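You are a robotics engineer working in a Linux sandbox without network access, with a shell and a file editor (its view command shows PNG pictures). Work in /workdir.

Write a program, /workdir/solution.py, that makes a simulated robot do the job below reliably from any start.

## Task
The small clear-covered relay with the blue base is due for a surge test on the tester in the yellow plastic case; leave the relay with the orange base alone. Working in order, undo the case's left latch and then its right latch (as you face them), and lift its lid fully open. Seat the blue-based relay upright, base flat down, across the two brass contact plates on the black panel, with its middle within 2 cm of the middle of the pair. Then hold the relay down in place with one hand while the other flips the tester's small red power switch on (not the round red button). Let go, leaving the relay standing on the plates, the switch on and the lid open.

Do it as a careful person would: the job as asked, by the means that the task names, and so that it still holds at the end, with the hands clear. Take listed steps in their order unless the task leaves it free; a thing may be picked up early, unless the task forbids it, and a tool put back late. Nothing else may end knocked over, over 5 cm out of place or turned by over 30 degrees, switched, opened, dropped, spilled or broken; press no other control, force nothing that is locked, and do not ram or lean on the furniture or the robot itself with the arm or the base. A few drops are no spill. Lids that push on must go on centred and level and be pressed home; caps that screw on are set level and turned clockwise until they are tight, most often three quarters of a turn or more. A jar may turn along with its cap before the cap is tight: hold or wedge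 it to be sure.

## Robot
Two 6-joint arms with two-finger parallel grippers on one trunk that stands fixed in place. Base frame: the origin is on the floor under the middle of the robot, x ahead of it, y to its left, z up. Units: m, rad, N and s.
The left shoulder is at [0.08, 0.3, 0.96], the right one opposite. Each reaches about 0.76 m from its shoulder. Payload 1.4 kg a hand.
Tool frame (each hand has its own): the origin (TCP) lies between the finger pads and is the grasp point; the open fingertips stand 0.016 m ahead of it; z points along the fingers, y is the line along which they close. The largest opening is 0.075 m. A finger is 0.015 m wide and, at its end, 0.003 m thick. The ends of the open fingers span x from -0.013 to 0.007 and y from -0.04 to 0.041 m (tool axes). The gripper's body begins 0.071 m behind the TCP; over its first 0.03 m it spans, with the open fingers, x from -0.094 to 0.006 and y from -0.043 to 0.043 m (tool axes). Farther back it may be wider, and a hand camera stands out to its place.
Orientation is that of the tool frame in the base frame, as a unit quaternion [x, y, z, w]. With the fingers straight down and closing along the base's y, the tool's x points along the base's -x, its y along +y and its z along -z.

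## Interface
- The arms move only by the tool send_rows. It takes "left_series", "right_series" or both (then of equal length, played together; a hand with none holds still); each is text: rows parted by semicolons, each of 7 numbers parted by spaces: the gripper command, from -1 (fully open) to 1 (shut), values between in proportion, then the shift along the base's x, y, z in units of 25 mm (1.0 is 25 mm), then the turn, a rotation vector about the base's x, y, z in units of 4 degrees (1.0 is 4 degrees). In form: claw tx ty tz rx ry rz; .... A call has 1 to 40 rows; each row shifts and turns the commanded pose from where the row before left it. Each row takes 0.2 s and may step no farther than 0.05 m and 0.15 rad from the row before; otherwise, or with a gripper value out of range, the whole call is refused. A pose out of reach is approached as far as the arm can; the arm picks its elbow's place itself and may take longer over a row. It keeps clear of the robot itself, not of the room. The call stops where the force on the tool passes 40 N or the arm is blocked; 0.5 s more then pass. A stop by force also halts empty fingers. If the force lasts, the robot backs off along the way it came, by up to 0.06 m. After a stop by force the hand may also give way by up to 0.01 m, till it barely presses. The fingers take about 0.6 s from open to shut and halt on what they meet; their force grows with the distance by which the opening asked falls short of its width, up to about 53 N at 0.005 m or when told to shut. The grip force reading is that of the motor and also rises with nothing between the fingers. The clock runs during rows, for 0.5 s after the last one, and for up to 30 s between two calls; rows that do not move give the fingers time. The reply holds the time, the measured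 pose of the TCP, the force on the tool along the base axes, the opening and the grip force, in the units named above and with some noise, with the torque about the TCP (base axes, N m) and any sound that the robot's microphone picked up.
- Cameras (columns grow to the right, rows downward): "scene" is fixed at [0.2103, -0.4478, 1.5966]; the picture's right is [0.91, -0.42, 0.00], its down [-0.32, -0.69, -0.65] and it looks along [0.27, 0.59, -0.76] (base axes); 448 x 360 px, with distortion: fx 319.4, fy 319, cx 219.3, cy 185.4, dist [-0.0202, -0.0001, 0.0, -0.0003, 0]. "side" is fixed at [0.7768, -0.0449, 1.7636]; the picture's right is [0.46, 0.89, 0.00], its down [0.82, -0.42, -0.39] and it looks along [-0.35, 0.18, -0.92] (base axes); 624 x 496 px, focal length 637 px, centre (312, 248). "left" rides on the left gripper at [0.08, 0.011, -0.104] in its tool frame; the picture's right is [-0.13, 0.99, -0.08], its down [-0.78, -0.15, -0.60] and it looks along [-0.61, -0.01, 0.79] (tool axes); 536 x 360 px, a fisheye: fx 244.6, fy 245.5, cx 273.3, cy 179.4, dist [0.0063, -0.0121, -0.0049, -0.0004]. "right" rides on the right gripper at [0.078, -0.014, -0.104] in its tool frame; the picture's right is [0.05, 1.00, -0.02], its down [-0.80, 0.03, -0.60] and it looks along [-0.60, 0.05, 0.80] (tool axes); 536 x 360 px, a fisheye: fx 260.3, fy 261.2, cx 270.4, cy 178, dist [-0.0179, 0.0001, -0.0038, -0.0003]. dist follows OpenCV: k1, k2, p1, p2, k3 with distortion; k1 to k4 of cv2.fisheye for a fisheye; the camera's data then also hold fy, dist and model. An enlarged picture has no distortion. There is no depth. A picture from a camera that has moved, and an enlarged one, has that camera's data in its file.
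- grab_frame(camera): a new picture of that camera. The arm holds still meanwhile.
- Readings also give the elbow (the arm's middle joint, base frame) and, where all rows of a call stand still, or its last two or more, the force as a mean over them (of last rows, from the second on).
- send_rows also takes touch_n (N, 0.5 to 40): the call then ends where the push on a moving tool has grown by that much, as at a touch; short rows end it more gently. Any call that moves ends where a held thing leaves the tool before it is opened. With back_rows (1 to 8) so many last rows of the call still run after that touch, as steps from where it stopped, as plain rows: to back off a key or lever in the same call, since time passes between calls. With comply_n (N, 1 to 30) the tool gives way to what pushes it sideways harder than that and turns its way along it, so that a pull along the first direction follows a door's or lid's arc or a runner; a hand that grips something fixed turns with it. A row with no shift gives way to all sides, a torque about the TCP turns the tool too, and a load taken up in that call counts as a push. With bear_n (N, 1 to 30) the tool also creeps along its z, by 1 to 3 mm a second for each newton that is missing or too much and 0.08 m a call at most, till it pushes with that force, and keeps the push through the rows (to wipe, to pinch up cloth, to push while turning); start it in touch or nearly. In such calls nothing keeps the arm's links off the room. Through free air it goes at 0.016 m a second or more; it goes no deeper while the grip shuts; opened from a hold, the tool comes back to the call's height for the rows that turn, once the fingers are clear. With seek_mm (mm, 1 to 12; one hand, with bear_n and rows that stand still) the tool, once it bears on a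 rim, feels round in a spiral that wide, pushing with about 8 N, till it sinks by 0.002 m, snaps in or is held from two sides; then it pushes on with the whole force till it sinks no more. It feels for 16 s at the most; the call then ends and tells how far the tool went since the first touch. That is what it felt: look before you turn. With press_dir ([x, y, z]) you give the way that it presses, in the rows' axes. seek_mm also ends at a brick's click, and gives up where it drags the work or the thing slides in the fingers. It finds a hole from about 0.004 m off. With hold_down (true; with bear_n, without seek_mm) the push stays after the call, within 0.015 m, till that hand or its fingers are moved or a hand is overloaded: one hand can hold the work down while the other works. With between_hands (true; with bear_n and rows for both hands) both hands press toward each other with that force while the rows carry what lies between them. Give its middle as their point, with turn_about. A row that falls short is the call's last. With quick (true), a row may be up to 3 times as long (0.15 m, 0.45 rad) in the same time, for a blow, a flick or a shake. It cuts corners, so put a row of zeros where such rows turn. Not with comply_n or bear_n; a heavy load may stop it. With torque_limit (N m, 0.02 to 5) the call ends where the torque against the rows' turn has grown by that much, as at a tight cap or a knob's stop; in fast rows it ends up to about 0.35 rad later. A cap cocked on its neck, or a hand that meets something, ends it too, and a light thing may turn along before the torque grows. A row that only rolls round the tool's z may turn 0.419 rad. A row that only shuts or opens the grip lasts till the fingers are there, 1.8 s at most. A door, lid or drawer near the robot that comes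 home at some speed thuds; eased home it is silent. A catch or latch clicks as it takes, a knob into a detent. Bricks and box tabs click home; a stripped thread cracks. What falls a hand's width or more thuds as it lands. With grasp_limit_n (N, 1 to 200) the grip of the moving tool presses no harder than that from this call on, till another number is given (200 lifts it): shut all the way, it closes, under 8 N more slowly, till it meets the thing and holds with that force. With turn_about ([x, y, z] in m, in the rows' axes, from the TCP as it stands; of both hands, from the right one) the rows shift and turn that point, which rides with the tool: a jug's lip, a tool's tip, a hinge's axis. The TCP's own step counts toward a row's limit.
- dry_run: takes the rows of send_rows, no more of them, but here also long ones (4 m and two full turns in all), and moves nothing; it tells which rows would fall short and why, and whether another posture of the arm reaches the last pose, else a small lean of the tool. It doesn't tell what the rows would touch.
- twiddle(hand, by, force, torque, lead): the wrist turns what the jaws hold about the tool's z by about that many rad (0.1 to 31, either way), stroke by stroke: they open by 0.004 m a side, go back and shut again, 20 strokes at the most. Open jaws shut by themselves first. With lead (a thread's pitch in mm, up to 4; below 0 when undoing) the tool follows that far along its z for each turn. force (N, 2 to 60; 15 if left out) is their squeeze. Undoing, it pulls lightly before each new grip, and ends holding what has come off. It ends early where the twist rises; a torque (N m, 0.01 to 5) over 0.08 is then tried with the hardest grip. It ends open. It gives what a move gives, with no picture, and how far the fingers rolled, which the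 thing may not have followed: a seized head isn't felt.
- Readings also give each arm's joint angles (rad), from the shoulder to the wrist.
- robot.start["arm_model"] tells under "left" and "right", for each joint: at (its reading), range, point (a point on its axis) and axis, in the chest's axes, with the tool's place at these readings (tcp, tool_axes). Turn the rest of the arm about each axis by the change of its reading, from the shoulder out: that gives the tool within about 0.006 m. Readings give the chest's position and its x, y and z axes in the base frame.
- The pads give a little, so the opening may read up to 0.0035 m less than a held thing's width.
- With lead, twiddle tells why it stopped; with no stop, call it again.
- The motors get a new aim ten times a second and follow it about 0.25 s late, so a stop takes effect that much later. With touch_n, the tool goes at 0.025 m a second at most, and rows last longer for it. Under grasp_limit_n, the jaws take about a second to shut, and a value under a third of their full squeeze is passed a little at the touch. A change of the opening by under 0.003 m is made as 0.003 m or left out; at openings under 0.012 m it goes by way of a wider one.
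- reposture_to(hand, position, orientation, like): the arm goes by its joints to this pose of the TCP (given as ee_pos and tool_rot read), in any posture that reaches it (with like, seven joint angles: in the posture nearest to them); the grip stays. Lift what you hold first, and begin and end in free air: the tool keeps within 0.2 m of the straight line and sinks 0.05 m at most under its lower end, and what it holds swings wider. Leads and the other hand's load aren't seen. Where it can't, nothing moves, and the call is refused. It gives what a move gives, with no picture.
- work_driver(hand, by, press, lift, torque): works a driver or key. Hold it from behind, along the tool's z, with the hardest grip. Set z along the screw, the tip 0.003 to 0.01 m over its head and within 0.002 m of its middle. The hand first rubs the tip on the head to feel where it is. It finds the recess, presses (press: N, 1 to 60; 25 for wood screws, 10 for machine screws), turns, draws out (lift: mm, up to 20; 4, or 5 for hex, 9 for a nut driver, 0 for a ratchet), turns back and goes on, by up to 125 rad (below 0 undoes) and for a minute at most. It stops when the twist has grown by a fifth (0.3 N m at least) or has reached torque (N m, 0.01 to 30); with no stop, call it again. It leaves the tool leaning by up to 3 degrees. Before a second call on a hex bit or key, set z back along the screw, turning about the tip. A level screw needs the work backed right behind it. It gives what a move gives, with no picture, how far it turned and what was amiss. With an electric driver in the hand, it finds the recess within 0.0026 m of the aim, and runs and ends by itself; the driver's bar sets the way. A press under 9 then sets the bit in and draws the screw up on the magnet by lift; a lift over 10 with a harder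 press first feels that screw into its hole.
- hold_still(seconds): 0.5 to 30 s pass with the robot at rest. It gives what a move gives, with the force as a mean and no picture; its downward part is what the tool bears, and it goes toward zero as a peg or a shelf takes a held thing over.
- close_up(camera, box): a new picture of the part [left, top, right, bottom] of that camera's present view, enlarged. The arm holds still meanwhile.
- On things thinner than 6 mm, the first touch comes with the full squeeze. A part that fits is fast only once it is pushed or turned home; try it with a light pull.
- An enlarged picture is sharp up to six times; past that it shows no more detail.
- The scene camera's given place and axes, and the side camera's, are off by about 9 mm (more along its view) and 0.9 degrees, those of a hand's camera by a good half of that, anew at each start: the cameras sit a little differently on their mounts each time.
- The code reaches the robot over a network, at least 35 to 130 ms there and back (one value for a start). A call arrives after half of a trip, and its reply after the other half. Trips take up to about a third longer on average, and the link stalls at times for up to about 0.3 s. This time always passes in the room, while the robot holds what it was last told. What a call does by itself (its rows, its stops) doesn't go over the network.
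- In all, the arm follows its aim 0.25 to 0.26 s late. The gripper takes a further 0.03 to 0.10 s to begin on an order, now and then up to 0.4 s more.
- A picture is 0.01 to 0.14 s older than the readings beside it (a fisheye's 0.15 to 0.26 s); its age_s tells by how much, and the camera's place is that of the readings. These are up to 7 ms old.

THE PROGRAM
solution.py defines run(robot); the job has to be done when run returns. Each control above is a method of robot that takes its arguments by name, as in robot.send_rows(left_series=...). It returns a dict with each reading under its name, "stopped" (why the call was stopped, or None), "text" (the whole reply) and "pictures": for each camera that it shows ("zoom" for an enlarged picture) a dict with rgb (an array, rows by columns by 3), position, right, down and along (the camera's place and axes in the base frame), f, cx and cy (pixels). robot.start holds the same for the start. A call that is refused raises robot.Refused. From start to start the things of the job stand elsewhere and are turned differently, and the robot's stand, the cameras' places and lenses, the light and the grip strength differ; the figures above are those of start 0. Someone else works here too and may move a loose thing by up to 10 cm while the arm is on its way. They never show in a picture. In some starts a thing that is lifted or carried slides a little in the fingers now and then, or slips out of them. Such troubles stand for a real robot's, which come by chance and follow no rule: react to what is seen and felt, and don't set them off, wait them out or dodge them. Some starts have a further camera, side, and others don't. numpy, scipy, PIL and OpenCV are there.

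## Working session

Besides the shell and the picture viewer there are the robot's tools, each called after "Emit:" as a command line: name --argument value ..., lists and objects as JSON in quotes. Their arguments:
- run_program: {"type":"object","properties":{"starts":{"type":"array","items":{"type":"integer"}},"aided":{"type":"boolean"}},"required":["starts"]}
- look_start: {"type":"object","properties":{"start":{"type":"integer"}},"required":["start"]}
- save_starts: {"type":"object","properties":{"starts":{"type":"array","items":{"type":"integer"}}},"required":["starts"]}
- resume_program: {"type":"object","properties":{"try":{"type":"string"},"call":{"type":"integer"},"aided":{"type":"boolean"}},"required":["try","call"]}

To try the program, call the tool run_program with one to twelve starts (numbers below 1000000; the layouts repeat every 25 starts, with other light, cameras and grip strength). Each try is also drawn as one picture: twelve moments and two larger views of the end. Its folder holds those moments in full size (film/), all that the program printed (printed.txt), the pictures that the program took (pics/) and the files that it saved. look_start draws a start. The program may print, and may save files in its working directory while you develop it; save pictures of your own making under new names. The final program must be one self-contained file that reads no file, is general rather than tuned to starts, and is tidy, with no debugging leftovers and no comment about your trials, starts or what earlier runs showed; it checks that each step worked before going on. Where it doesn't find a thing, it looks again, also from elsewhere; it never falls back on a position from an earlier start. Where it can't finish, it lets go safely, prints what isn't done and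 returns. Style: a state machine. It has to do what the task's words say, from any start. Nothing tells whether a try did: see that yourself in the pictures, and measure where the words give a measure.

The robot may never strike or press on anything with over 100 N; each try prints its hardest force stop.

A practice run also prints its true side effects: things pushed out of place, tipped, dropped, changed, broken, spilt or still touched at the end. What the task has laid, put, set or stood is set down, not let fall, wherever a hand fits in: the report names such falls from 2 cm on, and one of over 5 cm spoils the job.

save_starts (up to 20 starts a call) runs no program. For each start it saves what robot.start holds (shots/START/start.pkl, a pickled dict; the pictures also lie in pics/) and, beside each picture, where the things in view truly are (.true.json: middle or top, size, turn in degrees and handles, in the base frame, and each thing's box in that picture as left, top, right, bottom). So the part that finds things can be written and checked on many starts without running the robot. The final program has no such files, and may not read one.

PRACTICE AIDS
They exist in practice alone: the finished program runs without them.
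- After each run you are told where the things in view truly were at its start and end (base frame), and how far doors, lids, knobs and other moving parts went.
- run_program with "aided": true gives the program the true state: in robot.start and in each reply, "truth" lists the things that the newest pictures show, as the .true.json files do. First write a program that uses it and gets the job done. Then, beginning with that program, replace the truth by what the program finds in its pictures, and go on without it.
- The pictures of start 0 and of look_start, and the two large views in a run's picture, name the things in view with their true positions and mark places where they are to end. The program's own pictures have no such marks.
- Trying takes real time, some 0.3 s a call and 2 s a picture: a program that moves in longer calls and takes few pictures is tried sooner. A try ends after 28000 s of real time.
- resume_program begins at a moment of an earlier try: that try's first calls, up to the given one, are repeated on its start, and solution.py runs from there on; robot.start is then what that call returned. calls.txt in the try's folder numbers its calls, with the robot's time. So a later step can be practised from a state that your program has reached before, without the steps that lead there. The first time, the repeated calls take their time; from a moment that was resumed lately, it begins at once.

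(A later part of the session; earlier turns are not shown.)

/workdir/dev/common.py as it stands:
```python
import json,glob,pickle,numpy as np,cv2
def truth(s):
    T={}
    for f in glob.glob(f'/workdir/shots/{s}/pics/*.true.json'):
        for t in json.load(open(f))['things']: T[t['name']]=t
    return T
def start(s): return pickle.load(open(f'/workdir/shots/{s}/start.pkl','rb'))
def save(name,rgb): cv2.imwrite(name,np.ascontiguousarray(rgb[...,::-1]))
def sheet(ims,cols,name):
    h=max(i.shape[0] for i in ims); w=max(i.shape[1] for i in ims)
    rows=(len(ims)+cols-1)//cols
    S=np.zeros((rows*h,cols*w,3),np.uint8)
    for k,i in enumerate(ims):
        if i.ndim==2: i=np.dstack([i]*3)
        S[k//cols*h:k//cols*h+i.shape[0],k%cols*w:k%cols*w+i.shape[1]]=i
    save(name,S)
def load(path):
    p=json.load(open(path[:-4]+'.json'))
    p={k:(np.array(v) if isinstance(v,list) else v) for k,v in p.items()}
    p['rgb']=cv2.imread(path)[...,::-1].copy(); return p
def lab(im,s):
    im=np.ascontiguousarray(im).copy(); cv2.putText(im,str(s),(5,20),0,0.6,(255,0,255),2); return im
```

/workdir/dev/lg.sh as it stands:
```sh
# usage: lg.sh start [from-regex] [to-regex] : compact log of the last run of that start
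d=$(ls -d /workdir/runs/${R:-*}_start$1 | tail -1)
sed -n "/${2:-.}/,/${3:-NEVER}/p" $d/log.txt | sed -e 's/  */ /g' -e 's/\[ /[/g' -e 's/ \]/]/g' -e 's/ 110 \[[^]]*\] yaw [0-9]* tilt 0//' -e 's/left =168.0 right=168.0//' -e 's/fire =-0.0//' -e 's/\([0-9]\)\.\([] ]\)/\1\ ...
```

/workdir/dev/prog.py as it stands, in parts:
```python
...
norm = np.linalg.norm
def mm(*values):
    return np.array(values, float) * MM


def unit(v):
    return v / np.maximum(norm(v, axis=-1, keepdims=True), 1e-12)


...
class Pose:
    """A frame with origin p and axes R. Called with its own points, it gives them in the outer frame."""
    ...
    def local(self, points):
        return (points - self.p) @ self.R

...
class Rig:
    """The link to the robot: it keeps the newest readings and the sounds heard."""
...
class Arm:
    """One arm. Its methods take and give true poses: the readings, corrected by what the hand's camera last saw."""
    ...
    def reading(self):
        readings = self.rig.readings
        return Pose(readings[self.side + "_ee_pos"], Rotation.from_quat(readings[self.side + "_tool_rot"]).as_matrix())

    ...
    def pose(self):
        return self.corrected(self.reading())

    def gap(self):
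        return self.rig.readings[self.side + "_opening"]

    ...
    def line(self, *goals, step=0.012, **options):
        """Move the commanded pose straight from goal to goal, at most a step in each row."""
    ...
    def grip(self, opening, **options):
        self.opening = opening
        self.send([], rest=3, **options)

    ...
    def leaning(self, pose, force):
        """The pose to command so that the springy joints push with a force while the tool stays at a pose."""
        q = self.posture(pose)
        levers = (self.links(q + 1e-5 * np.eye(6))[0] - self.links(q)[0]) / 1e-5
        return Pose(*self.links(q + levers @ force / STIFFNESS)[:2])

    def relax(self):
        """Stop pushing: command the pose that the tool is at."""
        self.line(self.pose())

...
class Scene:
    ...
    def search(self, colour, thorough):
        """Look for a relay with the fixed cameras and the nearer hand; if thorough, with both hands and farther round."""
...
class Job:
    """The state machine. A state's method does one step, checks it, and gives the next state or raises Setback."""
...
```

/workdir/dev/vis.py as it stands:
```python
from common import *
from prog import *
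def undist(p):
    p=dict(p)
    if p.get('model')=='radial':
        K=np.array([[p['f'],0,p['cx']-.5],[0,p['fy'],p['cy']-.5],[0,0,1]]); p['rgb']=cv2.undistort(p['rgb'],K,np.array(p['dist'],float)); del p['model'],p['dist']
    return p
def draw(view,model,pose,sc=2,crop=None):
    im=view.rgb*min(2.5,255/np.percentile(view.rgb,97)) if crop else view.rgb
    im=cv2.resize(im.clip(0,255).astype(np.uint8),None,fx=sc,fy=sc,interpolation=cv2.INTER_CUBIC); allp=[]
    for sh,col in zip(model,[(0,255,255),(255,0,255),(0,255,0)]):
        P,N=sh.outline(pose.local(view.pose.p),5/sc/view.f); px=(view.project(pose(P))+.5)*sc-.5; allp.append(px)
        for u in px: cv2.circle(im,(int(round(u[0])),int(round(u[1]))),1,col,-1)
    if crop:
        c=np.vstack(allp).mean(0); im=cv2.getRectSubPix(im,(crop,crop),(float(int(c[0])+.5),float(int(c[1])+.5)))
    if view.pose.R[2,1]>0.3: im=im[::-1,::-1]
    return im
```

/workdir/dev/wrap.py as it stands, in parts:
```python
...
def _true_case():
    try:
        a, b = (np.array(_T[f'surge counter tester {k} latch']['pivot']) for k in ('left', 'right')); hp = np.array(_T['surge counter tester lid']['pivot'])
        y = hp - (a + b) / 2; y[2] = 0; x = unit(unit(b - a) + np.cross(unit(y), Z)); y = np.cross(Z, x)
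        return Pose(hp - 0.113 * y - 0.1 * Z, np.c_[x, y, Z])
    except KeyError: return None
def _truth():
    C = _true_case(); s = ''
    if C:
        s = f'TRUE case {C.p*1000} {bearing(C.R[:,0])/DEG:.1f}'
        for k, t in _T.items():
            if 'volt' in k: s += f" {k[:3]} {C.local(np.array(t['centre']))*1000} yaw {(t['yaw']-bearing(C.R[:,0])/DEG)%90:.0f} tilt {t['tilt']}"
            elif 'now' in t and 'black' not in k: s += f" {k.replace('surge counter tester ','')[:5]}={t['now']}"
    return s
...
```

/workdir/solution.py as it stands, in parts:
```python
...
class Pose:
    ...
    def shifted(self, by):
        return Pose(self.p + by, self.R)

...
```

```bash
cd /workdir/dev && cat > cr.py <<'E'
import glob,re,sys
import numpy as np
bs=sys.argv[1:]
def nums(s): return np.array([float(x) for x in re.findall(r'-?\d+\.?\d*',s)])
for d in sorted(glob.glob('/workdir/runs/*_start*')):
    if d.split('/')[-1][:3] not in bs: continue
    L=[re.sub(r'\s+',' ',l) for l in open(d+'/log.txt')]
    last=None; cnt=0
    for i,l in enumerate(L):
        if re.search(r'\w/slide_tester',l): cnt+=1; arm=l.split()[1]+' '+re.search(r'\] (h\S+ t\S+ y\S+)',l)[1]; F=nums(re.search(r'F \[(.*?)\]',l)[1]).round().astype(int).tolist()
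        if 'TRUE' in l and '24 [' in l:
            if cnt:
                c0,c1=(nums(re.search(r'TRUE case (.*?) left',m)[1]) for m in(last,l)); r0,r1=(nums(re.search(r' 24 (\[.*?\])',m)[1]) for m in(last,l))
                a=np.radians(c0[3]); R=np.array([[np.cos(a),-np.sin(a)],[np.sin(a),np.cos(a)]])
                print(d.split('/')[-1].replace('_start',':'),l.split()[0],l.split()[2][:5],arm,'calls',cnt,'case',((c1-c0)[:2]@R).round().astype(int).tolist(),round(c1[3]-c0[3],1),'F',F,*(['relay',r0.round().astype(int).tolist()[:2],(r1-r0).round().astype(int).tolist()[:2]] if r0[2]>80 else []))
            last=l; cnt=0
E
python3 cr.py 021 022 023 025
```

```text
022:10 [116] BRING r h1 t40 y1 calls 2 case [1, -33] 0.3 F [-1, 9, 2] relay [83, -6] [0, 0]
022:10 [195] PUT_B r h0 t40 y0 calls 6 case [1, 27] 0.4 F [-1, -12, 3] relay [71, -1] [-1, 0]
022:6 [103] BRING l h-0 t40 y179 calls 13 case [-32, -223] -2.2 F [-3, 8, 5] relay [79, 5] [-1, 1]
023:1 [76] BRING r h-0 t40 y179 calls 3 case [-6, -45] -1.4 F [0, 9, 2]
023:10 [103] BRING r h1 t40 y1 calls 2 case [0, -34] 0.1 F [-1, 12, 1]
023:10 [218] PUT_B r h2 t38 y1 calls 2 case [3, 30] 0.6 F [-1, -15, 5] relay [74, -2] [-1, -1]
023:11 [75] BRING r h-0 t27 y-2 calls 9 case [-43, -145] -1.8 F [2, 9, 3]
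023:2 [72] BRING r h0 t40 y-180 calls 3 case [-1, -46] -0.3 F [0, 9, 1]
023:2 [178] PUT_B r h1 t40 y-179 calls 3 case [4, 42] -0.1 F [-2, -15, 5] relay [77, 7] [0, -1]
023:5 [97] BRING r h1 t40 y179 calls 10 case [-13, -10] -3.9 F [6, 11, 4]
023:5 [146] BRING r h1 t35 y180 calls 9 case [-3, -19] -1.3 F [0, 12, 4] relay [78, 2] [0, 1]
023:5 [222] PUT_B r h1 t40 y-179 calls 2 case [12, 27] 3.2 F [-2, -13, 7] relay [87, 1] [0, 0]
023:7 [102] BRING r h-1 t26 y-1 calls 10 case [-26, -145] -1.1 F [1, 11, 1] relay [76, 6] [-15, 10]
025:1 [103] BRING l h-10 t51 y172 calls 6 case [-27, -84] -3.1 F [6, 8, 3]
025:11 [117] BRING r h-0 t26 y-4 calls 7 case [-62, -95] -5.1 F [4, 10, 0] relay [74, 7] [-10, 3]
025:11 [196] PUT_B r h-1 t24 y3 calls 8 case [50, 89] 5.1 F [-5, -8, -1] relay [66, 10] [-4, -2]
025:18 [95] BRING r h-0 t40 y-3 calls 5 case [-30, -59] -4.8 F [6, 8, 3]
025:18 [111] BRING r h-1 t34 y176 calls 4 case [-32, -15] -6.1 F [6, 5, 2]
025:18 [190] PUT_B r h0 t38 y4 calls 7 case [51, 75] 8.0 F [-1, -15, 5] relay [71, 8] [0, 0]
025:19 [110] BRING r h-1 t40 y-3 calls 5 case [-30, -59] -5.0 F [4, 8, 1]
025:19 [185] PUT_B r h1 t39 y2 calls 5 case [23, 53] 5.2 F [1, -21, 5] relay [76, 3] [0, 0]
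025:21 [106] BRING r h-3 t26 y-3 calls 12 case [-66, -154] -4.3 F [6, 9, 7] relay [74, 5] [-17, 11]
025:21 [203] PUT_B r h-10 t22 y-2 calls 11 case [65, 156] 1.4 F [-2, -12, -2] relay [79, 6] [-5, -3]
025:4 [80] BRING r h1 t26 y-2 calls 9 case [-49, -114] -3.4 F [2, 11, 0]
025:4 [193] PUT_B r h1 t24 y2 calls 8 case [36, 108] 3.8 F [-2, -16, 2] relay [76, 4] [-3, -4]
025:6 [105] BRING l h0 t40 y178 calls 10 case [-60, -176] -3.7 F [-1, 9, 2] relay [80, 4] [0, 1]
025:6 [184] PUT_B l h-4 t30 y-178 calls 12 case [42, 173] 4.7 F [-4, -8, 0] relay [83, 5] [-7, -8]
025:7 [101] BRING r h-0 t26 y-2 calls 9 case [-27, -123] -1.7 F [1, 11, 4] relay [74, 6] [-12, 7]
```

```bash
cd /workdir/dev && R=025 sh lg.sh 21 '^\[8[4-9]\]' '^\[108\]' | grep -v 'settle\|corr' | cut -c1-150; R=025 sh lg.sh 6 '^\[9[0-9]\]' '^\[104\]' | grep -v 'settle\|corr' | cut -c1-150
```

```text
[84] fit track_tester side 0.85 moved [0.9 0.2 0] [0 0 0.1]
[84] == SWITCH_ON -> BRING_NEAR cpu 58 t 193 TRUE case [551.3 -496.9 748] -107.5  lid=105.0 24 [73.9 5.3 113] yaw 70 tilt 0 power=-18.0 
[85] fit track_tester side 0.85 moved [0.9 0.3 0] [0 0 0.1]
[86] r travel/travel 16 tip [-0.5 -169.7 118.5] h0 t25 y-0 F [-0.4 2.9 2.1] gap 32.6 
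[87] fit register right 0.77 moved [-8.7 18.1 -17.7] [6.2 4.6 2.1]
[88] r slide_tester/reach 4 tip [-0.9 -153.7 74.6] h-1 t25 y-0 F [0.5 -5.1 2.4] gap 32.6 
[90] r slide_tester/nudge 3 tip [0 -144.1 50.2] h-1 t25 y-0 F [-0.1 -4 1.7] gap 32.6 
[91] r slide_tester/grip 3 tip [0.2 -143 50.2] h-1 t25 y-1 F [-0.6 -2.7 1.5] gap 15.7 
[92] r bring_near/slide_tester 14 tip [-8.1 -154.2 48.7] h0 t26 y-1 F [4 10.2 -0.8] gap 15.7 
[93] r bring_near/slide_tester 3 tip [-14.7 -166.7 48.6] h-0 t26 y-2 F [3.6 9.2 0.3] gap 15.7 
[94] r bring_near/slide_tester 3 tip [-20.2 -178.7 48.7] h-1 t26 y-2 F [3.8 10.6 -0.4] gap 15.7 
[95] MOVED relay [70.5 9.6 113] tilt 0
[95] r bring_near/slide_tester 3 tip [-26.6 -192 48.8] h-2 t26 y-2 F [5 9.6 2.1] gap 15.7 
[96] r bring_near/slide_tester 3 tip [-32.1 -205.5 49.3] h-2 t26 y-2 F [3.9 12.2 -0.1] gap 15.7 
[97] r bring_near/slide_tester 3 tip [-38.2 -219.5 49.5] h-2 t26 y-3 F [5.2 10.6 1.8] gap 15.7 
[98] MOVED relay [65.6 12.5 113] tilt 0
[98] r bring_near/slide_tester 3 tip [-44 -234.1 50] h-2 t26 y-3 F [4.1 9.6 1.5] gap 15.7 
[99] r bring_near/slide_tester 3 tip [-49.9 -249.5 50.2] h-2 t26 y-3 F [1.9 7.6 2.8] gap 15.7 
[100] MOVED relay [60.5 14.1 113] tilt 0
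[100] r bring_near/slide_tester 3 tip [-55.4 -264.6 51] h-2 t26 y-3 F [3.2 9.4 4.9] gap 15.7 
[101] r bring_near/slide_tester 3 tip [-61.3 -279.6 51.2] h-2 t26 y-3 F [3.2 10.5 1.4] gap 15.7 
[102] r bring_near/slide_tester 3 tip [-66.3 -292.9 52] h-3 t26 y-3 F [3.9 10.7 5.1] gap 15.7 
[103] MOVED relay [56.8 16.1 113] tilt 0
[103] r bring_near/slide_tester 2 tip [-68.2 -297.3 52.4] h-3 t26 y-3 F [6.4 8.8 7.4] gap 15.7 
[104] r slide_tester/relax 8 tip [-68.9 -295 54] h-3 t27 y-4 F [1.8 -6.1 3.6] gap 15.7 
[105] r slide_tester/grip 3 tip [-68.8 -295.5 52.6] h-3 t26 y-4 F [0.6 -2.3 0.2] gap 33.9 
[106] r slide_tester/nudge 6 tip [-68.7 -327.7 112.6] h-2 t25 y-3 F [1.4 0.5 -2.4] gap 33.9 
[106] == BRING_NEAR -> SWITCH_ON cpu 62 t 228 TRUE case [424.1 -388 748] -111.8  lid=105.0 24 [57.1 16.3 113] yaw 74 tilt 0 power=-18.0 
[107] r travel/travel 15 tip [5.8 -120.6 324] h2 t25 y-87 F [-0.7 -1.2 -2.4] gap 33.9 
[108] fit track_tester side 0.77 moved [-0.7 -2.8 0] [0 0 -4.2]
[91] l slide_tester/nudge 3 tip [0.6 -138.9 54] h-0 t40 y-180 F [-1 -0.2 2.2] gap 35.6 
[92] l slide_tester/grip 3 tip [0.3 -138.3 54.2] h-0 t40 y-180 F [-0.5 -0.7 2] gap 15.8 
[93] l bring_near/slide_tester 9 tip [-6.3 -155.7 53.1] h-1 t40 y179 F [6.2 6.1 2.7] gap 15.8 
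[94] l bring_near/slide_tester 4 tip [-12 -171.1 52.6] h-0 t40 y179 F [6.4 6.9 2] gap 15.8 
[95] l bring_near/slide_tester 3 tip [-18.5 -187.8 52.6] h-0 t40 y179 F [5.9 7.4 3.4] gap 15.8 
[96] l bring_near/slide_tester 4 tip [-26.9 -206 52.3] h-0 t40 y179 F [5.6 5.3 2.2] gap 15.8 
[97] l bring_near/slide_tester 4 tip [-35.2 -225.3 52.3] h0 t40 y179 F [4.8 6.3 2.5] gap 15.8 
[98] l bring_near/slide_tester 4 tip [-42.8 -243.9 52.3] h-0 t40 y178 F [7.3 6.2 0.8] gap 15.8 
[99] l bring_near/slide_tester 4 tip [-49.5 -260 52.2] h-0 t40 y178 F [5.6 7.8 2] gap 15.8 
[100] l bring_near/slide_tester 4 tip [-58.9 -281.4 52.1] h0 t40 y178 F [1.5 5.7 2.7] gap 15.8 
[101] l bring_near/slide_tester 4 tip [-67.4 -301.7 52.3] h0 t40 y178 F [4.7 5.2 0.6] gap 15.8 
[102] l bring_near/slide_tester 4 tip [-74.6 -319.4 52.1] h0 t40 y178 F [-0.8 8.7 2.4] gap 15.8 
[103] l slide_tester/relax 3 tip [-73.8 -317 53.5] h-0 t40 y178 F [2.4 -0.8 -0.2] gap 15.8 
[104] l slide_tester/grip 3 tip [-75.7 -317.5 52.6] h0 t40 y178 F [1.8 -0.3 -0.9] gap 33.8 
```

```bash
cd /workdir/dev && cat > x_slide.py <<'E'

def run(robot):
    job = Job.__new__(Job); rig = Rig(robot)
    arm = Arm.__new__(Arm); arm.rig, arm.side = rig, 'right'
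    arm.foot = np.array([0.06, -0.3, 0.96]); arm.offset, arm.skew = np.zeros(3), np.eye(3); arm.aim = arm.reading(); arm.opening = 0.034
    arm.foot = np.array(FOOT)
    def tr():
        for t in rig.readings.get('truth', []) or []: _T[t['name']] = t
        C = _true_case(); return C, C.local(np.array(_T['24 volt relay']['centre']))
    rig.readings.update(robot.grab_frame(camera='side'))
    for f, d in ((25, 3), (15, 3), (200, 8), (25, 8), (200, 3)):
        arm.grip(0.03)
        arm.grip(0, grasp_limit_n=f)
        for sign in (1, -1):
            C0, r0 = tr(); shift = sign * C0.R @ mm(-25, -70, 0)
            start, force = arm.pose(), 6 * unit(shift)
            for k in range(20):
                miss = (start.p + shift - arm.pose().p) * [1, 1, 0]
                if norm(miss) < 0.006 or norm(force) > 30 or arm.gap() < 0.011:
                    break
                on_way = Pose([*(arm.pose().p + unit(miss) * min(norm(miss), 0.02))[:2], start.p[2]], start.R)
                arm.line(arm.leaning(on_way, force - d * Z), step=0.006)
                force += 100 * (on_way.p - arm.pose().p) * [1, 1, 0]
            F = np.array(rig.readings['right_force']) @ C0.R; g = arm.gap()
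            arm.relax()
            C1, r1 = tr()
            print(f, d, k, 'case', C0.local(C1.p) * 1000, 'relay', (r1 - r0) * 1000, 'F', F, 'gap', round(g * 1000, 1))
E
python3 - <<'E'
import pickle
q=pickle.load(open('/workdir/runs/025_start21/rows.pkl','rb')); f=[r for r in q if r['side']=='right'][0]['foot']
w=open('/workdir/dev/wrap.py').read()
head=w[:w.index('def _truth')]
open('/workdir/dev/head.py','w').write(head)
open('/workdir/solution.py','w').write(open('/workdir/dev/prog.py').read()+head+f'FOOT={f.tolist()}\n'+open('/workdir/dev/x_slide.py').read())
E
```

```text
(no output)
```

Emit:
resume_program --try "025_start21" --call 90 --aided true

```text
start 21: the program ran to its end; ended at 335 s after 79 calls; force stops 0; side effects: surge is still touched; picture: runs/026_start21/film.png
truly, at the start (base frame, m): surge counter tester left latch middle [0.462, -0.365, 0.854], turned to 0.0 degrees (shut 0.0, open 168.0); surge counter tester right latch middle [0.403, -0.554, 0.854], turned to 0.0 degrees (shut 0.0, open 168.0); surge counter tester lid middle [0.55, -0.496, 0.88], turned to -0.0 degrees (shut 0.0, open 105.0); 24 volt relay middle [0.306, -0.549, 0.777], turned 8.0 degrees; 110 volt relay middle [0.282, -0.61, 0.777], turned 175.0 degrees; deep black case left latch middle [0.179, -0.742, 0.969], turned to 0.0 degrees (shut 0.0, open 168.0); flat black case right latch middle [0.671, 0.261, 0.872], turned to 0.0 degrees (shut 0.0, open 168.0); deep black case left handle middle [0.373, -0.72, 0.852], turned to -0.0 degrees (shut 0.0, open 90.0); flat black case handle middle [0.717, 0.44, 0.789], turned to -0.0 degrees (shut 0.0, open 90.0); surge counter tester middle [0.529, -0.49, 0.798], turned -107.0 degrees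; deep black case middle [0.287, -0.945, 0.855], turned -111.0 degrees; deep black case lid middle [0.287, -0.945, 1.016], turned to -0.0 degrees (shut 0.0, open 100.0)
truly, at the end (base frame, m): surge counter tester left latch middle [0.458, -0.345, 0.778], turned to 168.0 degrees (shut 0.0, open 168.0); surge counter tester right latch middle [0.414, -0.538, 0.778], turned to 168.0 degrees (shut 0.0, open 168.0); surge counter tester lid middle [0.73, -0.508, 0.949], turned to 105.0 degrees (shut 0.0, open 105.0); 24 volt relay middle [0.56, -0.518, 0.861], turned 59.0 degrees; counter tester contact pad top [0.545, -0.543, 0.832], turned -103.0 degrees; surge counter tester power switch middle [0.546, -0.364, 0.843], turned to -18.0 degrees (shut -18.0, open 18.0); surge counter tester fire button middle [0.526, -0.421, 0.835], slid to -0.0 (shut 0.0, open 0.004); surge counter tester middle [0.54, -0.465, 0.798], turned -103.0 degrees; 110 volt relay middle [0.282, -0.61, 0.777], turned 175.0 degrees; deep black case left handle middle [0.373, -0.72, 0.852], turned to -0.0 degrees (shut 0.0, open 90.0); deep black case left latch middle [0.179, -0.742, 0.969], turned to 0.0 degrees (shut 0.0, open 168.0)
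truly, parts that move: surge counter tester left latch turns from 0 (shut) to 168 (open) degrees: 0 at the start, 0 to 168 on the way, 168 at the end; surge counter tester right latch turns from 0 (shut) to 168 (open) degrees: 0 at the start, 0 to 168 on the way, 168 at the end; surge counter tester lid turns from 0 (shut) to 105 (open) degrees: -0 at the start, -0 to 105 on the way, 105 at the end; deep black case left latch turns from 0 (shut) to 168 (open) degrees: 0 at the start, 0 to 0 on the way, 0 at the end; flat black case right latch turns from 0 (shut) to 168 (open) degrees: 0 at the start, 0 to 0 on the way, 0 at the end; deep black case left handle turns from 0 (shut) to 90 (open) degrees: -0 at the start, -0 to -0 on the way, -0 at the end; flat black case handle turns from 0 (shut) to 90 (open) degrees: -0 at the start, -0 to -0 on the way, -0 at the end; deep black case lid turns from 0 (shut) to 100 (open) degrees: -0 at the start, -0 to -0 on the way, -0 at the end
25 3 6 case [-20.6 -61.4   0. ] relay [-3.6  2.7  0. ] F [ 3.5 11.4  2.6] gap 16.0
25 3 5 case [13.9 59.   0. ] relay [-1.5 -1.1  0. ] F [ -1.6 -11.6  -0.4] gap 15.0
15 3 5 case [-19.1 -64.1   0. ] relay [-4.9  3.4  0. ] F [1.3 8.8 0.7] gap 15.0
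15 3 6 case [13.2 59.1  0. ] relay [-2.6 -3.3  0. ] F [ -1.2 -10.3   0.3] gap 13.4
200 8 5 case [-20.6 -60.5   0. ] relay [-1.1  4.5  0. ] F [ 2.8 10.   4.5] gap 13.1
200 8 6 case [14.2 64.1  0. ] relay [-2.6 -1.8  0. ] F [ -3.2 -12.4   5.4] gap 12.5
25 8 5 case [-19.5 -62.6   0. ] relay [-4.2  2.7  0. ] F [ 2.  12.1  2.1] gap 12.2
25 8 6 case [11.9 64.4  0. ] relay [-3.3 -3.6  0. ] F [ -3.2 -10.9   5.2] gap 11.8
200 3 5 case [-20.7 -62.8   0. ] relay [-1.   2.4  0. ] F [2.2 9.9 2.2] gap 11.5
200 3 9 case [12.4 68.5  0. ] relay [-2.1 -1.2  0. ] F [-6.7 -9.3  5.4] gap 11.2
```

```bash
cd /workdir/dev && python3 - <<'E'
s=open('/workdir/solution.py').read()
a=s.index("    for f, d in ((25, 3)")
s=s[:a]+'''    arm.grip(0, grasp_limit_n=200)
    for step, d in ((0.02, 3), (0.01, 3), (0.004, 3), (0.0015, 3)):
        for sign in (1, -1):
            C0, r0 = tr(); shift = sign * C0.R @ mm(-25, -70, 0)
            start, force = arm.pose(), 10 * unit(shift) - d * Z
            arm.line(arm.leaning(start, 0.6 * force))
            arm.line(arm.leaning(start, force), arm.leaning(start.shifted(shift), force), step=step)
            F = np.array(rig.readings['right_force']) @ C0.R; g = arm.gap()
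            arm.relax()
            C1, r1 = tr()
            print(step, d, 'case', C0.local(C1.p) * 1000, 'relay', (r1 - r0) * 1000, 'F', F, 'gap', round(g * 1000, 1))
'''
open('/workdir/solution.py','w').write(s)
E
```

```text
(no output)
```

Emit:
resume_program --try "025_start21" --call 90 --aided true

```text
start 21: the program ran to its end; ended at 290 s after 28 calls; force stops 0; side effects: surge is still touched; picture: runs/027_start21/film.png
truly, at the start (base frame, m): surge counter tester left latch middle [0.462, -0.365, 0.854], turned to 0.0 degrees (shut 0.0, open 168.0); surge counter tester right latch middle [0.403, -0.554, 0.854], turned to 0.0 degrees (shut 0.0, open 168.0); surge counter tester lid middle [0.55, -0.496, 0.88], turned to -0.0 degrees (shut 0.0, open 105.0); 24 volt relay middle [0.306, -0.549, 0.777], turned 8.0 degrees; 110 volt relay middle [0.282, -0.61, 0.777], turned 175.0 degrees; deep black case left latch middle [0.179, -0.742, 0.969], turned to 0.0 degrees (shut 0.0, open 168.0); flat black case right latch middle [0.671, 0.261, 0.872], turned to 0.0 degrees (shut 0.0, open 168.0); deep black case left handle middle [0.373, -0.72, 0.852], turned to -0.0 degrees (shut 0.0, open 90.0); flat black case handle middle [0.717, 0.44, 0.789], turned to -0.0 degrees (shut 0.0, open 90.0); surge counter tester middle [0.529, -0.49, 0.798], turned -107.0 degrees; deep black case middle [0.287, -0.945, 0.855], turned -111.0 degrees; deep black case lid middle [0.287, -0.945, 1.016], turned to -0.0 degrees (shut 0.0, open 100.0)
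truly, at the end (base frame, m): surge counter tester left latch middle [0.456, -0.355, 0.778], turned to 168.0 degrees (shut 0.0, open 168.0); surge counter tester right latch middle [0.407, -0.547, 0.778], turned to 168.0 degrees (shut 0.0, open 168.0); surge counter tester lid middle [0.723, -0.527, 0.949], turned to 105.0 degrees (shut 0.0, open 105.0); 24 volt relay middle [0.538, -0.524, 0.861], turned 50.0 degrees; counter tester contact pad top [0.537, -0.556, 0.832], turned -105.0 degrees; surge counter tester power switch middle [0.544, -0.377, 0.843], turned to -18.0 degrees (shut -18.0, open 18.0); surge counter tester fire button middle [0.522, -0.433, 0.835], slid to -0.0 (shut 0.0, open 0.004); surge counter tester middle [0.535, -0.478, 0.798], turned -105.0 degrees; 110 volt relay middle [0.282, -0.61, 0.777], turned 175.0 degrees; deep black case left handle middle [0.373, -0.72, 0.852], turned to -0.0 degrees (shut 0.0, open 90.0); deep black case left latch middle [0.179, -0.742, 0.969], turned to 0.0 degrees (shut 0.0, open 168.0)
truly, parts that move: surge counter tester left latch turns from 0 (shut) to 168 (open) degrees: 0 at the start, 0 to 168 on the way, 168 at the end; surge counter tester right latch turns from 0 (shut) to 168 (open) degrees: 0 at the start, 0 to 168 on the way, 168 at the end; surge counter tester lid turns from 0 (shut) to 105 (open) degrees: -0 at the start, -0 to 105 on the way, 105 at the end; deep black case left latch turns from 0 (shut) to 168 (open) degrees: 0 at the start, 0 to 0 on the way, 0 at the end; flat black case right latch turns from 0 (shut) to 168 (open) degrees: 0 at the start, 0 to 0 on the way, 0 at the end; deep black case left handle turns from 0 (shut) to 90 (open) degrees: -0 at the start, -0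 to -0 on the way, -0 at the end; flat black case handle turns from 0 (shut) to 90 (open) degrees: -0 at the start, -0 to -0 on the way, -0 at the end; deep black case lid turns from 0 (shut) to 100 (open) degrees: -0 at the start, -0 to -0 on the way, -0 at the end
0.02 3 case [-18.3 -61.1   0. ] relay [-4.  1.  0.] F [3.9 9.3 2.7] gap 16.0
0.02 3 case [12.8 59.1  0. ] relay [ -4.8 -10.3   0. ] F [ -4.8 -19.3   9.3] gap 15.4
0.01 3 case [-18.9 -66.    0. ] relay [-9.8  1.9  0. ] F [ 3.3 10.5  1.3] gap 15.0
0.01 3 case [13.3 59.4  0. ] relay [-7.8 -8.3  0. ] F [ -3.  -18.1   3.5] gap 14.4
0.004 3 case [-23.  -66.2   0. ] relay [-2.4  3.6  0. ] F [ 3.2 11.   2.9] gap 14.1
0.004 3 case [17.5 74.6  0. ] relay [-1.3 -0.8  0. ] F [ -2.2 -10.5  -2. ] gap 13.8
0.0015 3 case [-21.9 -71.2   0. ] relay [0.2 2.5 0. ] F [3.9 8.7 4.8] gap 13.4
0.0015 3 case [16.2 73.7  0. ] relay [-0.3 -1.6  0. ] F [ -2.2 -11.7   0.2] gap 13.4
```

```bash
cd /workdir/dev && R=025 sh lg.sh 7 '^\[10[1-9]\]' 'NEVER' | grep -v 'settle\|corr' | cut -c1-170; python3 sv.py 7 1 1.8 105
```

```text
[101] r slide_tester/nudge 6 tip [-31.2 -297.3 105.8] h-0 t25 y-1 F [1.3 0.4 -2.9] gap 33.8 
[101] == BRING_NEAR -> SWITCH_ON cpu 50 t 206 TRUE case [477.9 -381.7 757] -114.2  lid=105.0 24 [61.2 13.3 112] yaw 64 tilt 0 power=-18.0 
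[102] r travel/travel 14 tip [37.7 -166.5 299.1] h13 t24 y-77 F [1 -0.3 -2.5] gap 33.8 
[103] fit track_tester side 0.88 moved [-0.7 -3.7 0] [0 0 -1.6]
[104] l travel/travel 15 tip [-103.6 -76.4 203.3] h-15 t70 y-106 F [-5.2 -6.4 -1.3] gap 0.0 
[105] fit register left 0.49 moved [-19.6 -10 24.4] [2.6 8.4 -3.1]
[105] !! SETBACK the left hand doesn't see the tester where it was TRUE case [477.9 -381.7 757] -114.2  lid=105.0 24 [61.2 13.3 112] yaw 64 tilt 0 power=-18.0 
[106] l let_go/relax 1 tip [-104.4 -75.8 203.7] h-15 t70 y-106 F [1.3 0.8 0.6] gap 0.0 
[107] l let_go/nudge 4 tip [-111.9 -105.3 224.4] h-15 t69 y-107 F [-0.2 0.5 -1] gap 0.0 
[108] r let_go/relax 1 tip [37.2 -165.6 298.2] h13 t24 y-77 F [0.1 -0.2 -0.3] gap 33.8 
[109] l travel/travel 14 tip [-430.1 -387.2 305.7] h-6 t25 y-97 F [1.6 3.5 2.8] gap 0.0 
[110] fit track_tester side 0.88 moved [-0.7 -3.7 0] [0 0 -1.6]
[111] l travel/travel 15 tip [-102.7 -77 205.8] h-15 t70 y-105 F [-5.1 -6.7 -0.7] gap 0.0 
[112] fit register left 0.50 moved [-20.9 -10.8 26] [2.6 8.5 -3]
[113] fit <genexpr> left 0.00 moved [0 0 0] [0 0 0]
[113] fit <genexpr> left 0.00 moved [0 0 0] [0 0 0]
[114] r travel/travel 7 tip [73.4 -21.9 173.8] h3 t30 y-87 F [-1.5 0.9 3.4] gap 0.0 
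[115] fit register right 0.80 moved [-5.1 -4.1 0.9] [-0.5 2.6 -3.1]
[116] fit spot right 0.64 moved [12.4 9.1 0.6] [0 -0 3.8]
[116] fit look_at_relay right 0.65 moved [0.2 -0 -0.2] [-0.2 0 -0.2]
[116] relay [60.1 12.6 113] h-67 t180 y154 TRUE case [477.9 -381.7 757] -114.2  lid=105.0 24 [61.2 13.3 112] yaw 64 tilt 0 power=-18.0 
[116] == SWITCH_ON -> SEAT_RELAY cpu 61 t 232 TRUE case [477.9 -381.7 757] -114.2  lid=105.0 24 [61.2 13.3 112] yaw 64 tilt 0 power=-18.0 
[117] l travel/travel 14 tip [-428.4 -354.3 308.7] h-6 t33 y-97 F [2.1 1.5 2.4] gap 0.0 
[118] r travel/travel 8 tip [37.1 -166.8 300.2] h14 t24 y-77 F [0.7 1.5 -1.9] gap 0.0 
[119] fit track_tester side 0.88 moved [-0.7 -3.7 0] [0 0 -1.6]
[120] r travel/travel 8 tip [49.2 -2.4 186.3] h-24 t35 y-116 F [0.1 0.5 2.7] gap 55.5 
[121] fit register right 0.82 moved [-1.8 -4.8 -1.9] [-0.9 1.1 0.1]
[122] fit spot right 0.72 moved [0 -1 -0.2] [-0 0 -0.1]
[122] fit look_at_relay right 0.72 moved [-0.1 0.1 0.1] [-0.1 -0.3 0]
[122] relay [61 12.9 113] h-133 t180 y154 TRUE case [477.9 -381.7 757] -114.2  lid=105.0 24 [61.2 13.3 112] yaw 64 tilt 0 power=-18.0 
[123] r move_relay/reach 4 tip [53.3 10.6 153.8] h-24 t35 y-117 F [-1 0.3 2] gap 55.5 
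[125] r move_relay/nudge 3 tip [64.9 19.4 117.6] h-26 t35 y-116 F [0.4 -0.5 2.1] gap 55.5 
[127] r move_relay/grip 3 tip [64.8 18.9 113.5] h-26 t35 y-116 F [-1 -1.9 0.9] gap 34.6 
[128] r move_relay/nudge 3 tip [65.4 12.7 133.7] h-28 t33 y-115 F [0.5 -1.8 -4] gap 34.6 
[129] r travel/travel 13 tip [78 2 149.2] h-70 t35 y-160 F [0.8 -4.2 -1.7] gap 34.6 
[130] fit register right 0.73 moved [-5.1 -5.7 0.3] [-0.7 1.4 -0.2]
[132] r feel/nudge 2 tip [79.3 4.9 141.6] h-68 t34 y-161 F [0.2 -0 1.4] gap 34.6 
[133] r feel/nudge 1 tip [79.4 3.4 131.2] h-68 t34 y-161 F [0.2 -0.4 1] gap 34.6 
[134] r feel/nudge 1 tip [80.8 2.9 124.6] h-68 t34 y-161 F [-0.3 1.3 1.7] gap 34.6 
[135] r feel/nudge 1 tip [81.2 2.9 121.3] h-68 t34 y-161 F [-0.1 0.1 0.9] gap 34.6 
[136] r feel/nudge 1 tip [81.5 3.2 117.8] h-68 t34 y-161 F [-1.5 0.7 1.5] gap 34.6 
[137] r feel/nudge 1 tip [81.2 3.1 114.6] h-68 t34 y-161 F [-1.4 3.9 1.9] gap 34.6 
[138] r feel/nudge 1 tip [81.5 3.3 114.3] h-68 t34 y-161 F [-1.2 0.7 2.5] gap 34.6 
[139] r feel/nudge 1 tip [82.3 4.2 114.1] h-68 t35 y-161 F [-0.8 0.1 2.8] gap 34.6 
[140] r move_relay/grip 3 tip [82.3 4.2 112] h-68 t35 y-161 F [-1.1 -0.4 2.7] gap 55.9 
[141] r move_relay/nudge 6 tip [61 -7.4 163.9] h-70 t34 y-160 F [1.4 -2.8 -2.7] gap 55.9 
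[142] fit register right 0.78 moved [0.2 0.6 0.1] [0.1 0.1 -0.1]
[143] fit spot right 0.72 moved [2.6 -0.4 0.3] [0 0 -0.2]
[143] fit look_at_relay right 0.72 moved [0 0 0] [0.2 -0.1 0]
[143] relay [74.4 2.6 113] h-97 t180 y110 TRUE case [477.9 -381.7 757] -114.2  lid=105.0 24 [74.6 2.9 112] yaw 20 tilt 0 power=-18.0 
[143] == SEAT_RELAY -> SWITCH_ON cpu 77 t 277 TRUE case [477.9 -381.7 757] -114.2  lid=105.0 24 [74.6 2.9 112] yaw 20 tilt 0 power=-18.0 
[144] r travel/travel 15 tip [36.3 -164 303.8] h13 t25 y-78 F [-1.8 0.7 0.8] gap 55.9 
[145] fit track_tester side 0.88 moved [-0.7 -3.7 0] [0 0 -1.6]
[145] !! SETBACK the left arm has no free way TRUE case [477.9 -381.7 757] -114.2  lid=105.0 24 [74.6 2.9 112] yaw 20 tilt 0 power=-18.0 
[146] l let_go/relax 1 tip [-428.5 -354.1 309.6] h-6 t33 y-97 F [0.4 -3 -3.2] gap 0.0 
[147] r let_go/relax 1 tip [35.7 -163.3 302.9] h13 t25 y-77 F [0.2 -1.8 -1.4] gap 55.9 
[148] fit track_tester side 0.88 moved [-0.7 -3.7 0] [0 0 -1.6]
[148] !! SETBACK the left arm has no free way TRUE case [477.9 -381.7 757] -114.2  lid=105.0 24 [74.6 2.9 112] yaw 20 tilt 0 power=-18.0 
[149] l let_go/relax 1 tip [-428.3 -352.9 310.8] h-6 t33 y-97 F [1.2 -3.1 -4] gap 0.0 
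[150] r let_go/relax 1 tip [35.3 -162.8 301.8] h13 t25 y-77 F [-0.9 -1.7 -1.4] gap 55.9 
[151] fit track_tester side 0.88 moved [-0.7 -3.7 0] [0 0 -1.6]
[151] !! SETBACK the left arm has no free way TRUE case [477.9 -381.7 757] -114.2  lid=105.0 24 [74.6 2.9 112] yaw 20 tilt 0 power=-18.0 
```

View /workdir/dev/v/s.png

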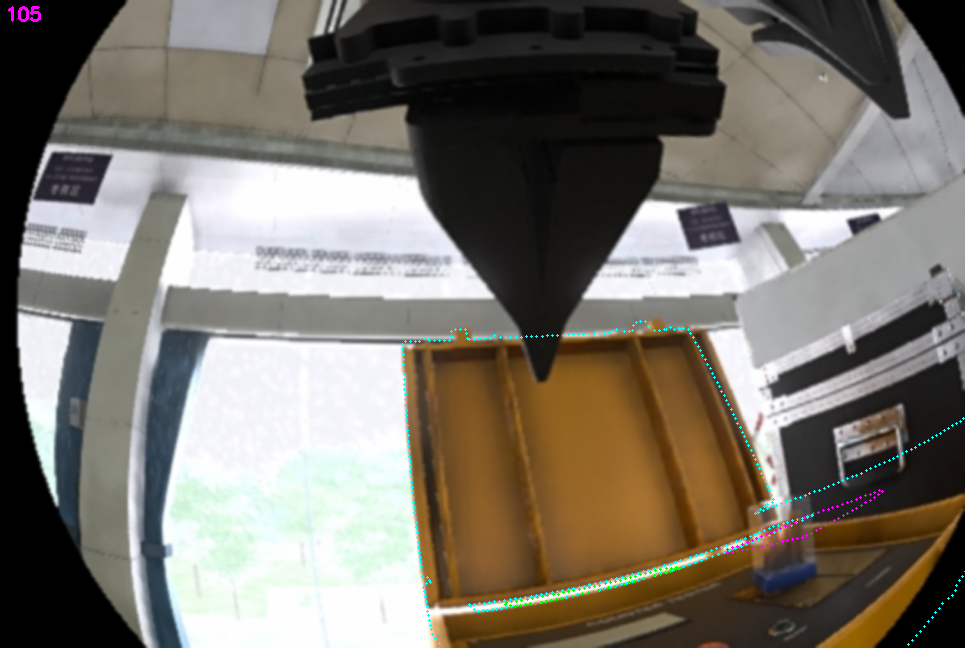

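```bash
cd /workdir/dev && ls; cat fake.py fk.sh; R=025 sh lg.sh 7 '^\[10[1-9]\]' 'NEVER' | grep 'corr' | tail -12
```

```text
ba.pkl
ba.py
ba2.py
ba3.py
ba4.py
base.py
common.py
cr.py
e1.py
e2.py
e3.py
e4.py
e5.py
e6.py
ed.py
fake.py
fk.sh
head.py
hs.py
lag.py
lag2.py
last.sh
lat.py
lay.py
lg.sh
meet.py
mk.sh
prog.py
sh.py
sm.py
sv.py
t.py
t1.py
t10.py
t19.py
t2.py
t3.py
t4.pkl
t4.py
t5.py
t6.py
t7.py
t8.py
t9.py
v
vis.py
wrap.py
x1.py
x2.py
x_slide.py
import sys,time,traceback
from common import *
from lay import layout
import prog
from prog import *
class Fake:
    class Refused(Exception): pass
    def __init__(s,n): s.start=start(n); s.r=dict(s.start); s.n=0
    def send_rows(s,left_series=None,right_series=None,**k):
        h='left' if left_series else 'right'; s.n+=1
        p=np.array(s.r[h+'_ee_pos']); R=Rotation.from_quat(s.r[h+'_tool_rot'])
        for row in (left_series or right_series).split(';'):
            v=np.array(row.split(),float); assert norm(v[1:4])<=2 and norm(v[4:])*4*DEG<=.15
            p=p+v[1:4]*.025; R=Rotation.from_rotvec(v[4:]*4*DEG)*R
        st=[f.name for f in traceback.extract_stack()]; gap=(1-v[0])/2*.075
        if gap<1e-4 and 'grip' in st: s.held=0.0144 if 'open_lid' in st else 0.016 if 'slide_tester' in st else 0.033
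        if gap>1e-4: s.held=0
        s.r.update({h+'_ee_pos':p,h+'_tool_rot':R.as_quat(),h+'_opening':max(gap,s.held),'stopped':None}); return s.r
def go(n,relay=None):
    T,O,C=layout(n); C=Pose(O,C); j=Job(Fake(n)); sc=j.scene; out=[]; lo=[9]
    rel=lambda k:Pose(T[k]['centre'],turn(Z,T[k]['yaw']*DEG)) if k in T else Pose(C(mm(140,-280,29)))
    def ft(): sc.tester=C
    sc.find_tester=ft; sc.track_tester=lambda:None; sc.register=lambda a:None; sc.masked=lambda v:v
    sc.calibrate=lambda a:sc.turn_camera_on(a,C(mm(0,0,120)),0.3)
    sc.search=lambda c,t:rel('110 volt relay') if c is orange else (C@relay if relay else rel('24 volt relay')); sc.spot=lambda v,c:sc.relay
    j.look_at_relay=lambda a:None; cnt=[0]
    def ha(*a): cnt[0]+=1; return 3
    prog.hasp_angle=ha; j.look_at_lever=lambda a:True; sc.measure_lid=lambda a:setattr(sc,'lid',LID_OPEN)
    for a in sc.arms:
        a.view=lambda *x:None; a.feel=lambda g,d,e,a=a:a.line(g) or True; a.leaning=lambda p,f:p
    for a in sc.arms:
        def send(poses,a=a,old=a.send,**k):
            lo[-1]=min([lo[-1]]+[a.posture(p)[2] for p in poses if not {'turn_camera_on','park'}&{f.name for f in traceback.extract_stack()}]); old(poses,**k)
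        a.send=send
    tr=sc.travel
    def travel(arm,goal,*a,**k):
        who=sys._getframe(1).f_code.co_name; z=goal.R[:,2]@C.R
        if who not in('park','turn_camera_on'): out.append(f"{who[:4]}:{arm.side[0].upper()}{bearing(z)/DEG-90:.0f}/{np.arccos(-z[2].clip(-1,1))/DEG:.0f}"); lo.append(9)
        tr(arm,goal,*a,**k)
    sc.travel=travel; sl=j.slide_tester
    def slide(s): out.append(str((s@C.R*1000)[:2].round().astype(int))); lo.append(9); sl(s)
    j.slide_tester=slide
    t=time.time(); j.run(); print(n,' '.join(o+(f'(e{l:.2f})' if l<1 else '') for o,l in zip(out,lo[1:])),f'{time.time()-t:.0f}s',sc.rig.robot.n,flush=True)
if __name__=='__main__':
    for n in map(int,sys.argv[1:]) if sys.argv[1:] else range(25): go(n)
cd /workdir/dev; (if [ $# = 0 ]; then seq 0 24; else echo $*; fi) | xargs -P 2 -n 13 python3 fake.py | sort -n | uniq -c | sed -e 's/^ *1 //' -e 's/undo:/u/g' -e 's/open:/o/g' -e 's/move:/m/g' -e 's/pois:/p/g' -e 's/hold:/h/g' -e 's/slid:/s/g' -e 's/\[ */[/g'
[112] corr l [-13.2 16.8 -38.7] offset [-13.2 16.8 -38.7] skew [-3.8 -8.3 1.8]
[113] corr l [-0 0 -0] offset [-13.2 16.8 -38.7] skew [-3.8 -8.3 1.8]
[115] corr r [-0.4 -0.5 -3.9] offset [4 8.3 18.9] skew [-0.5 -1.4 -6.1]
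[116] corr r [-0 -0.3 -0.4] offset [4 8.1 18.5] skew [-0.7 -1.3 -6]
[121] corr r [-2 1.7 0.9] offset [2 9.8 19.4] skew [-1.8 -1.3 -5.2]
[122] corr r [0.5 -0.2 0.3] offset [2.6 9.7 19.6] skew [-1.6 -1 -5.3]
[130] corr r [1.4 3.7 -1.6] offset [4 13.4 18.1] skew [-2.8 -0.2 -4.7]
[142] corr r [-0.6 -0.4 -0.2] offset [3.4 12.9 17.9] skew [-3 -0.3 -4.7]
[143] corr r [0.1 0.2 -0.4] offset [3.6 13.2 17.5] skew [-2.9 -0.5 -4.7]
```

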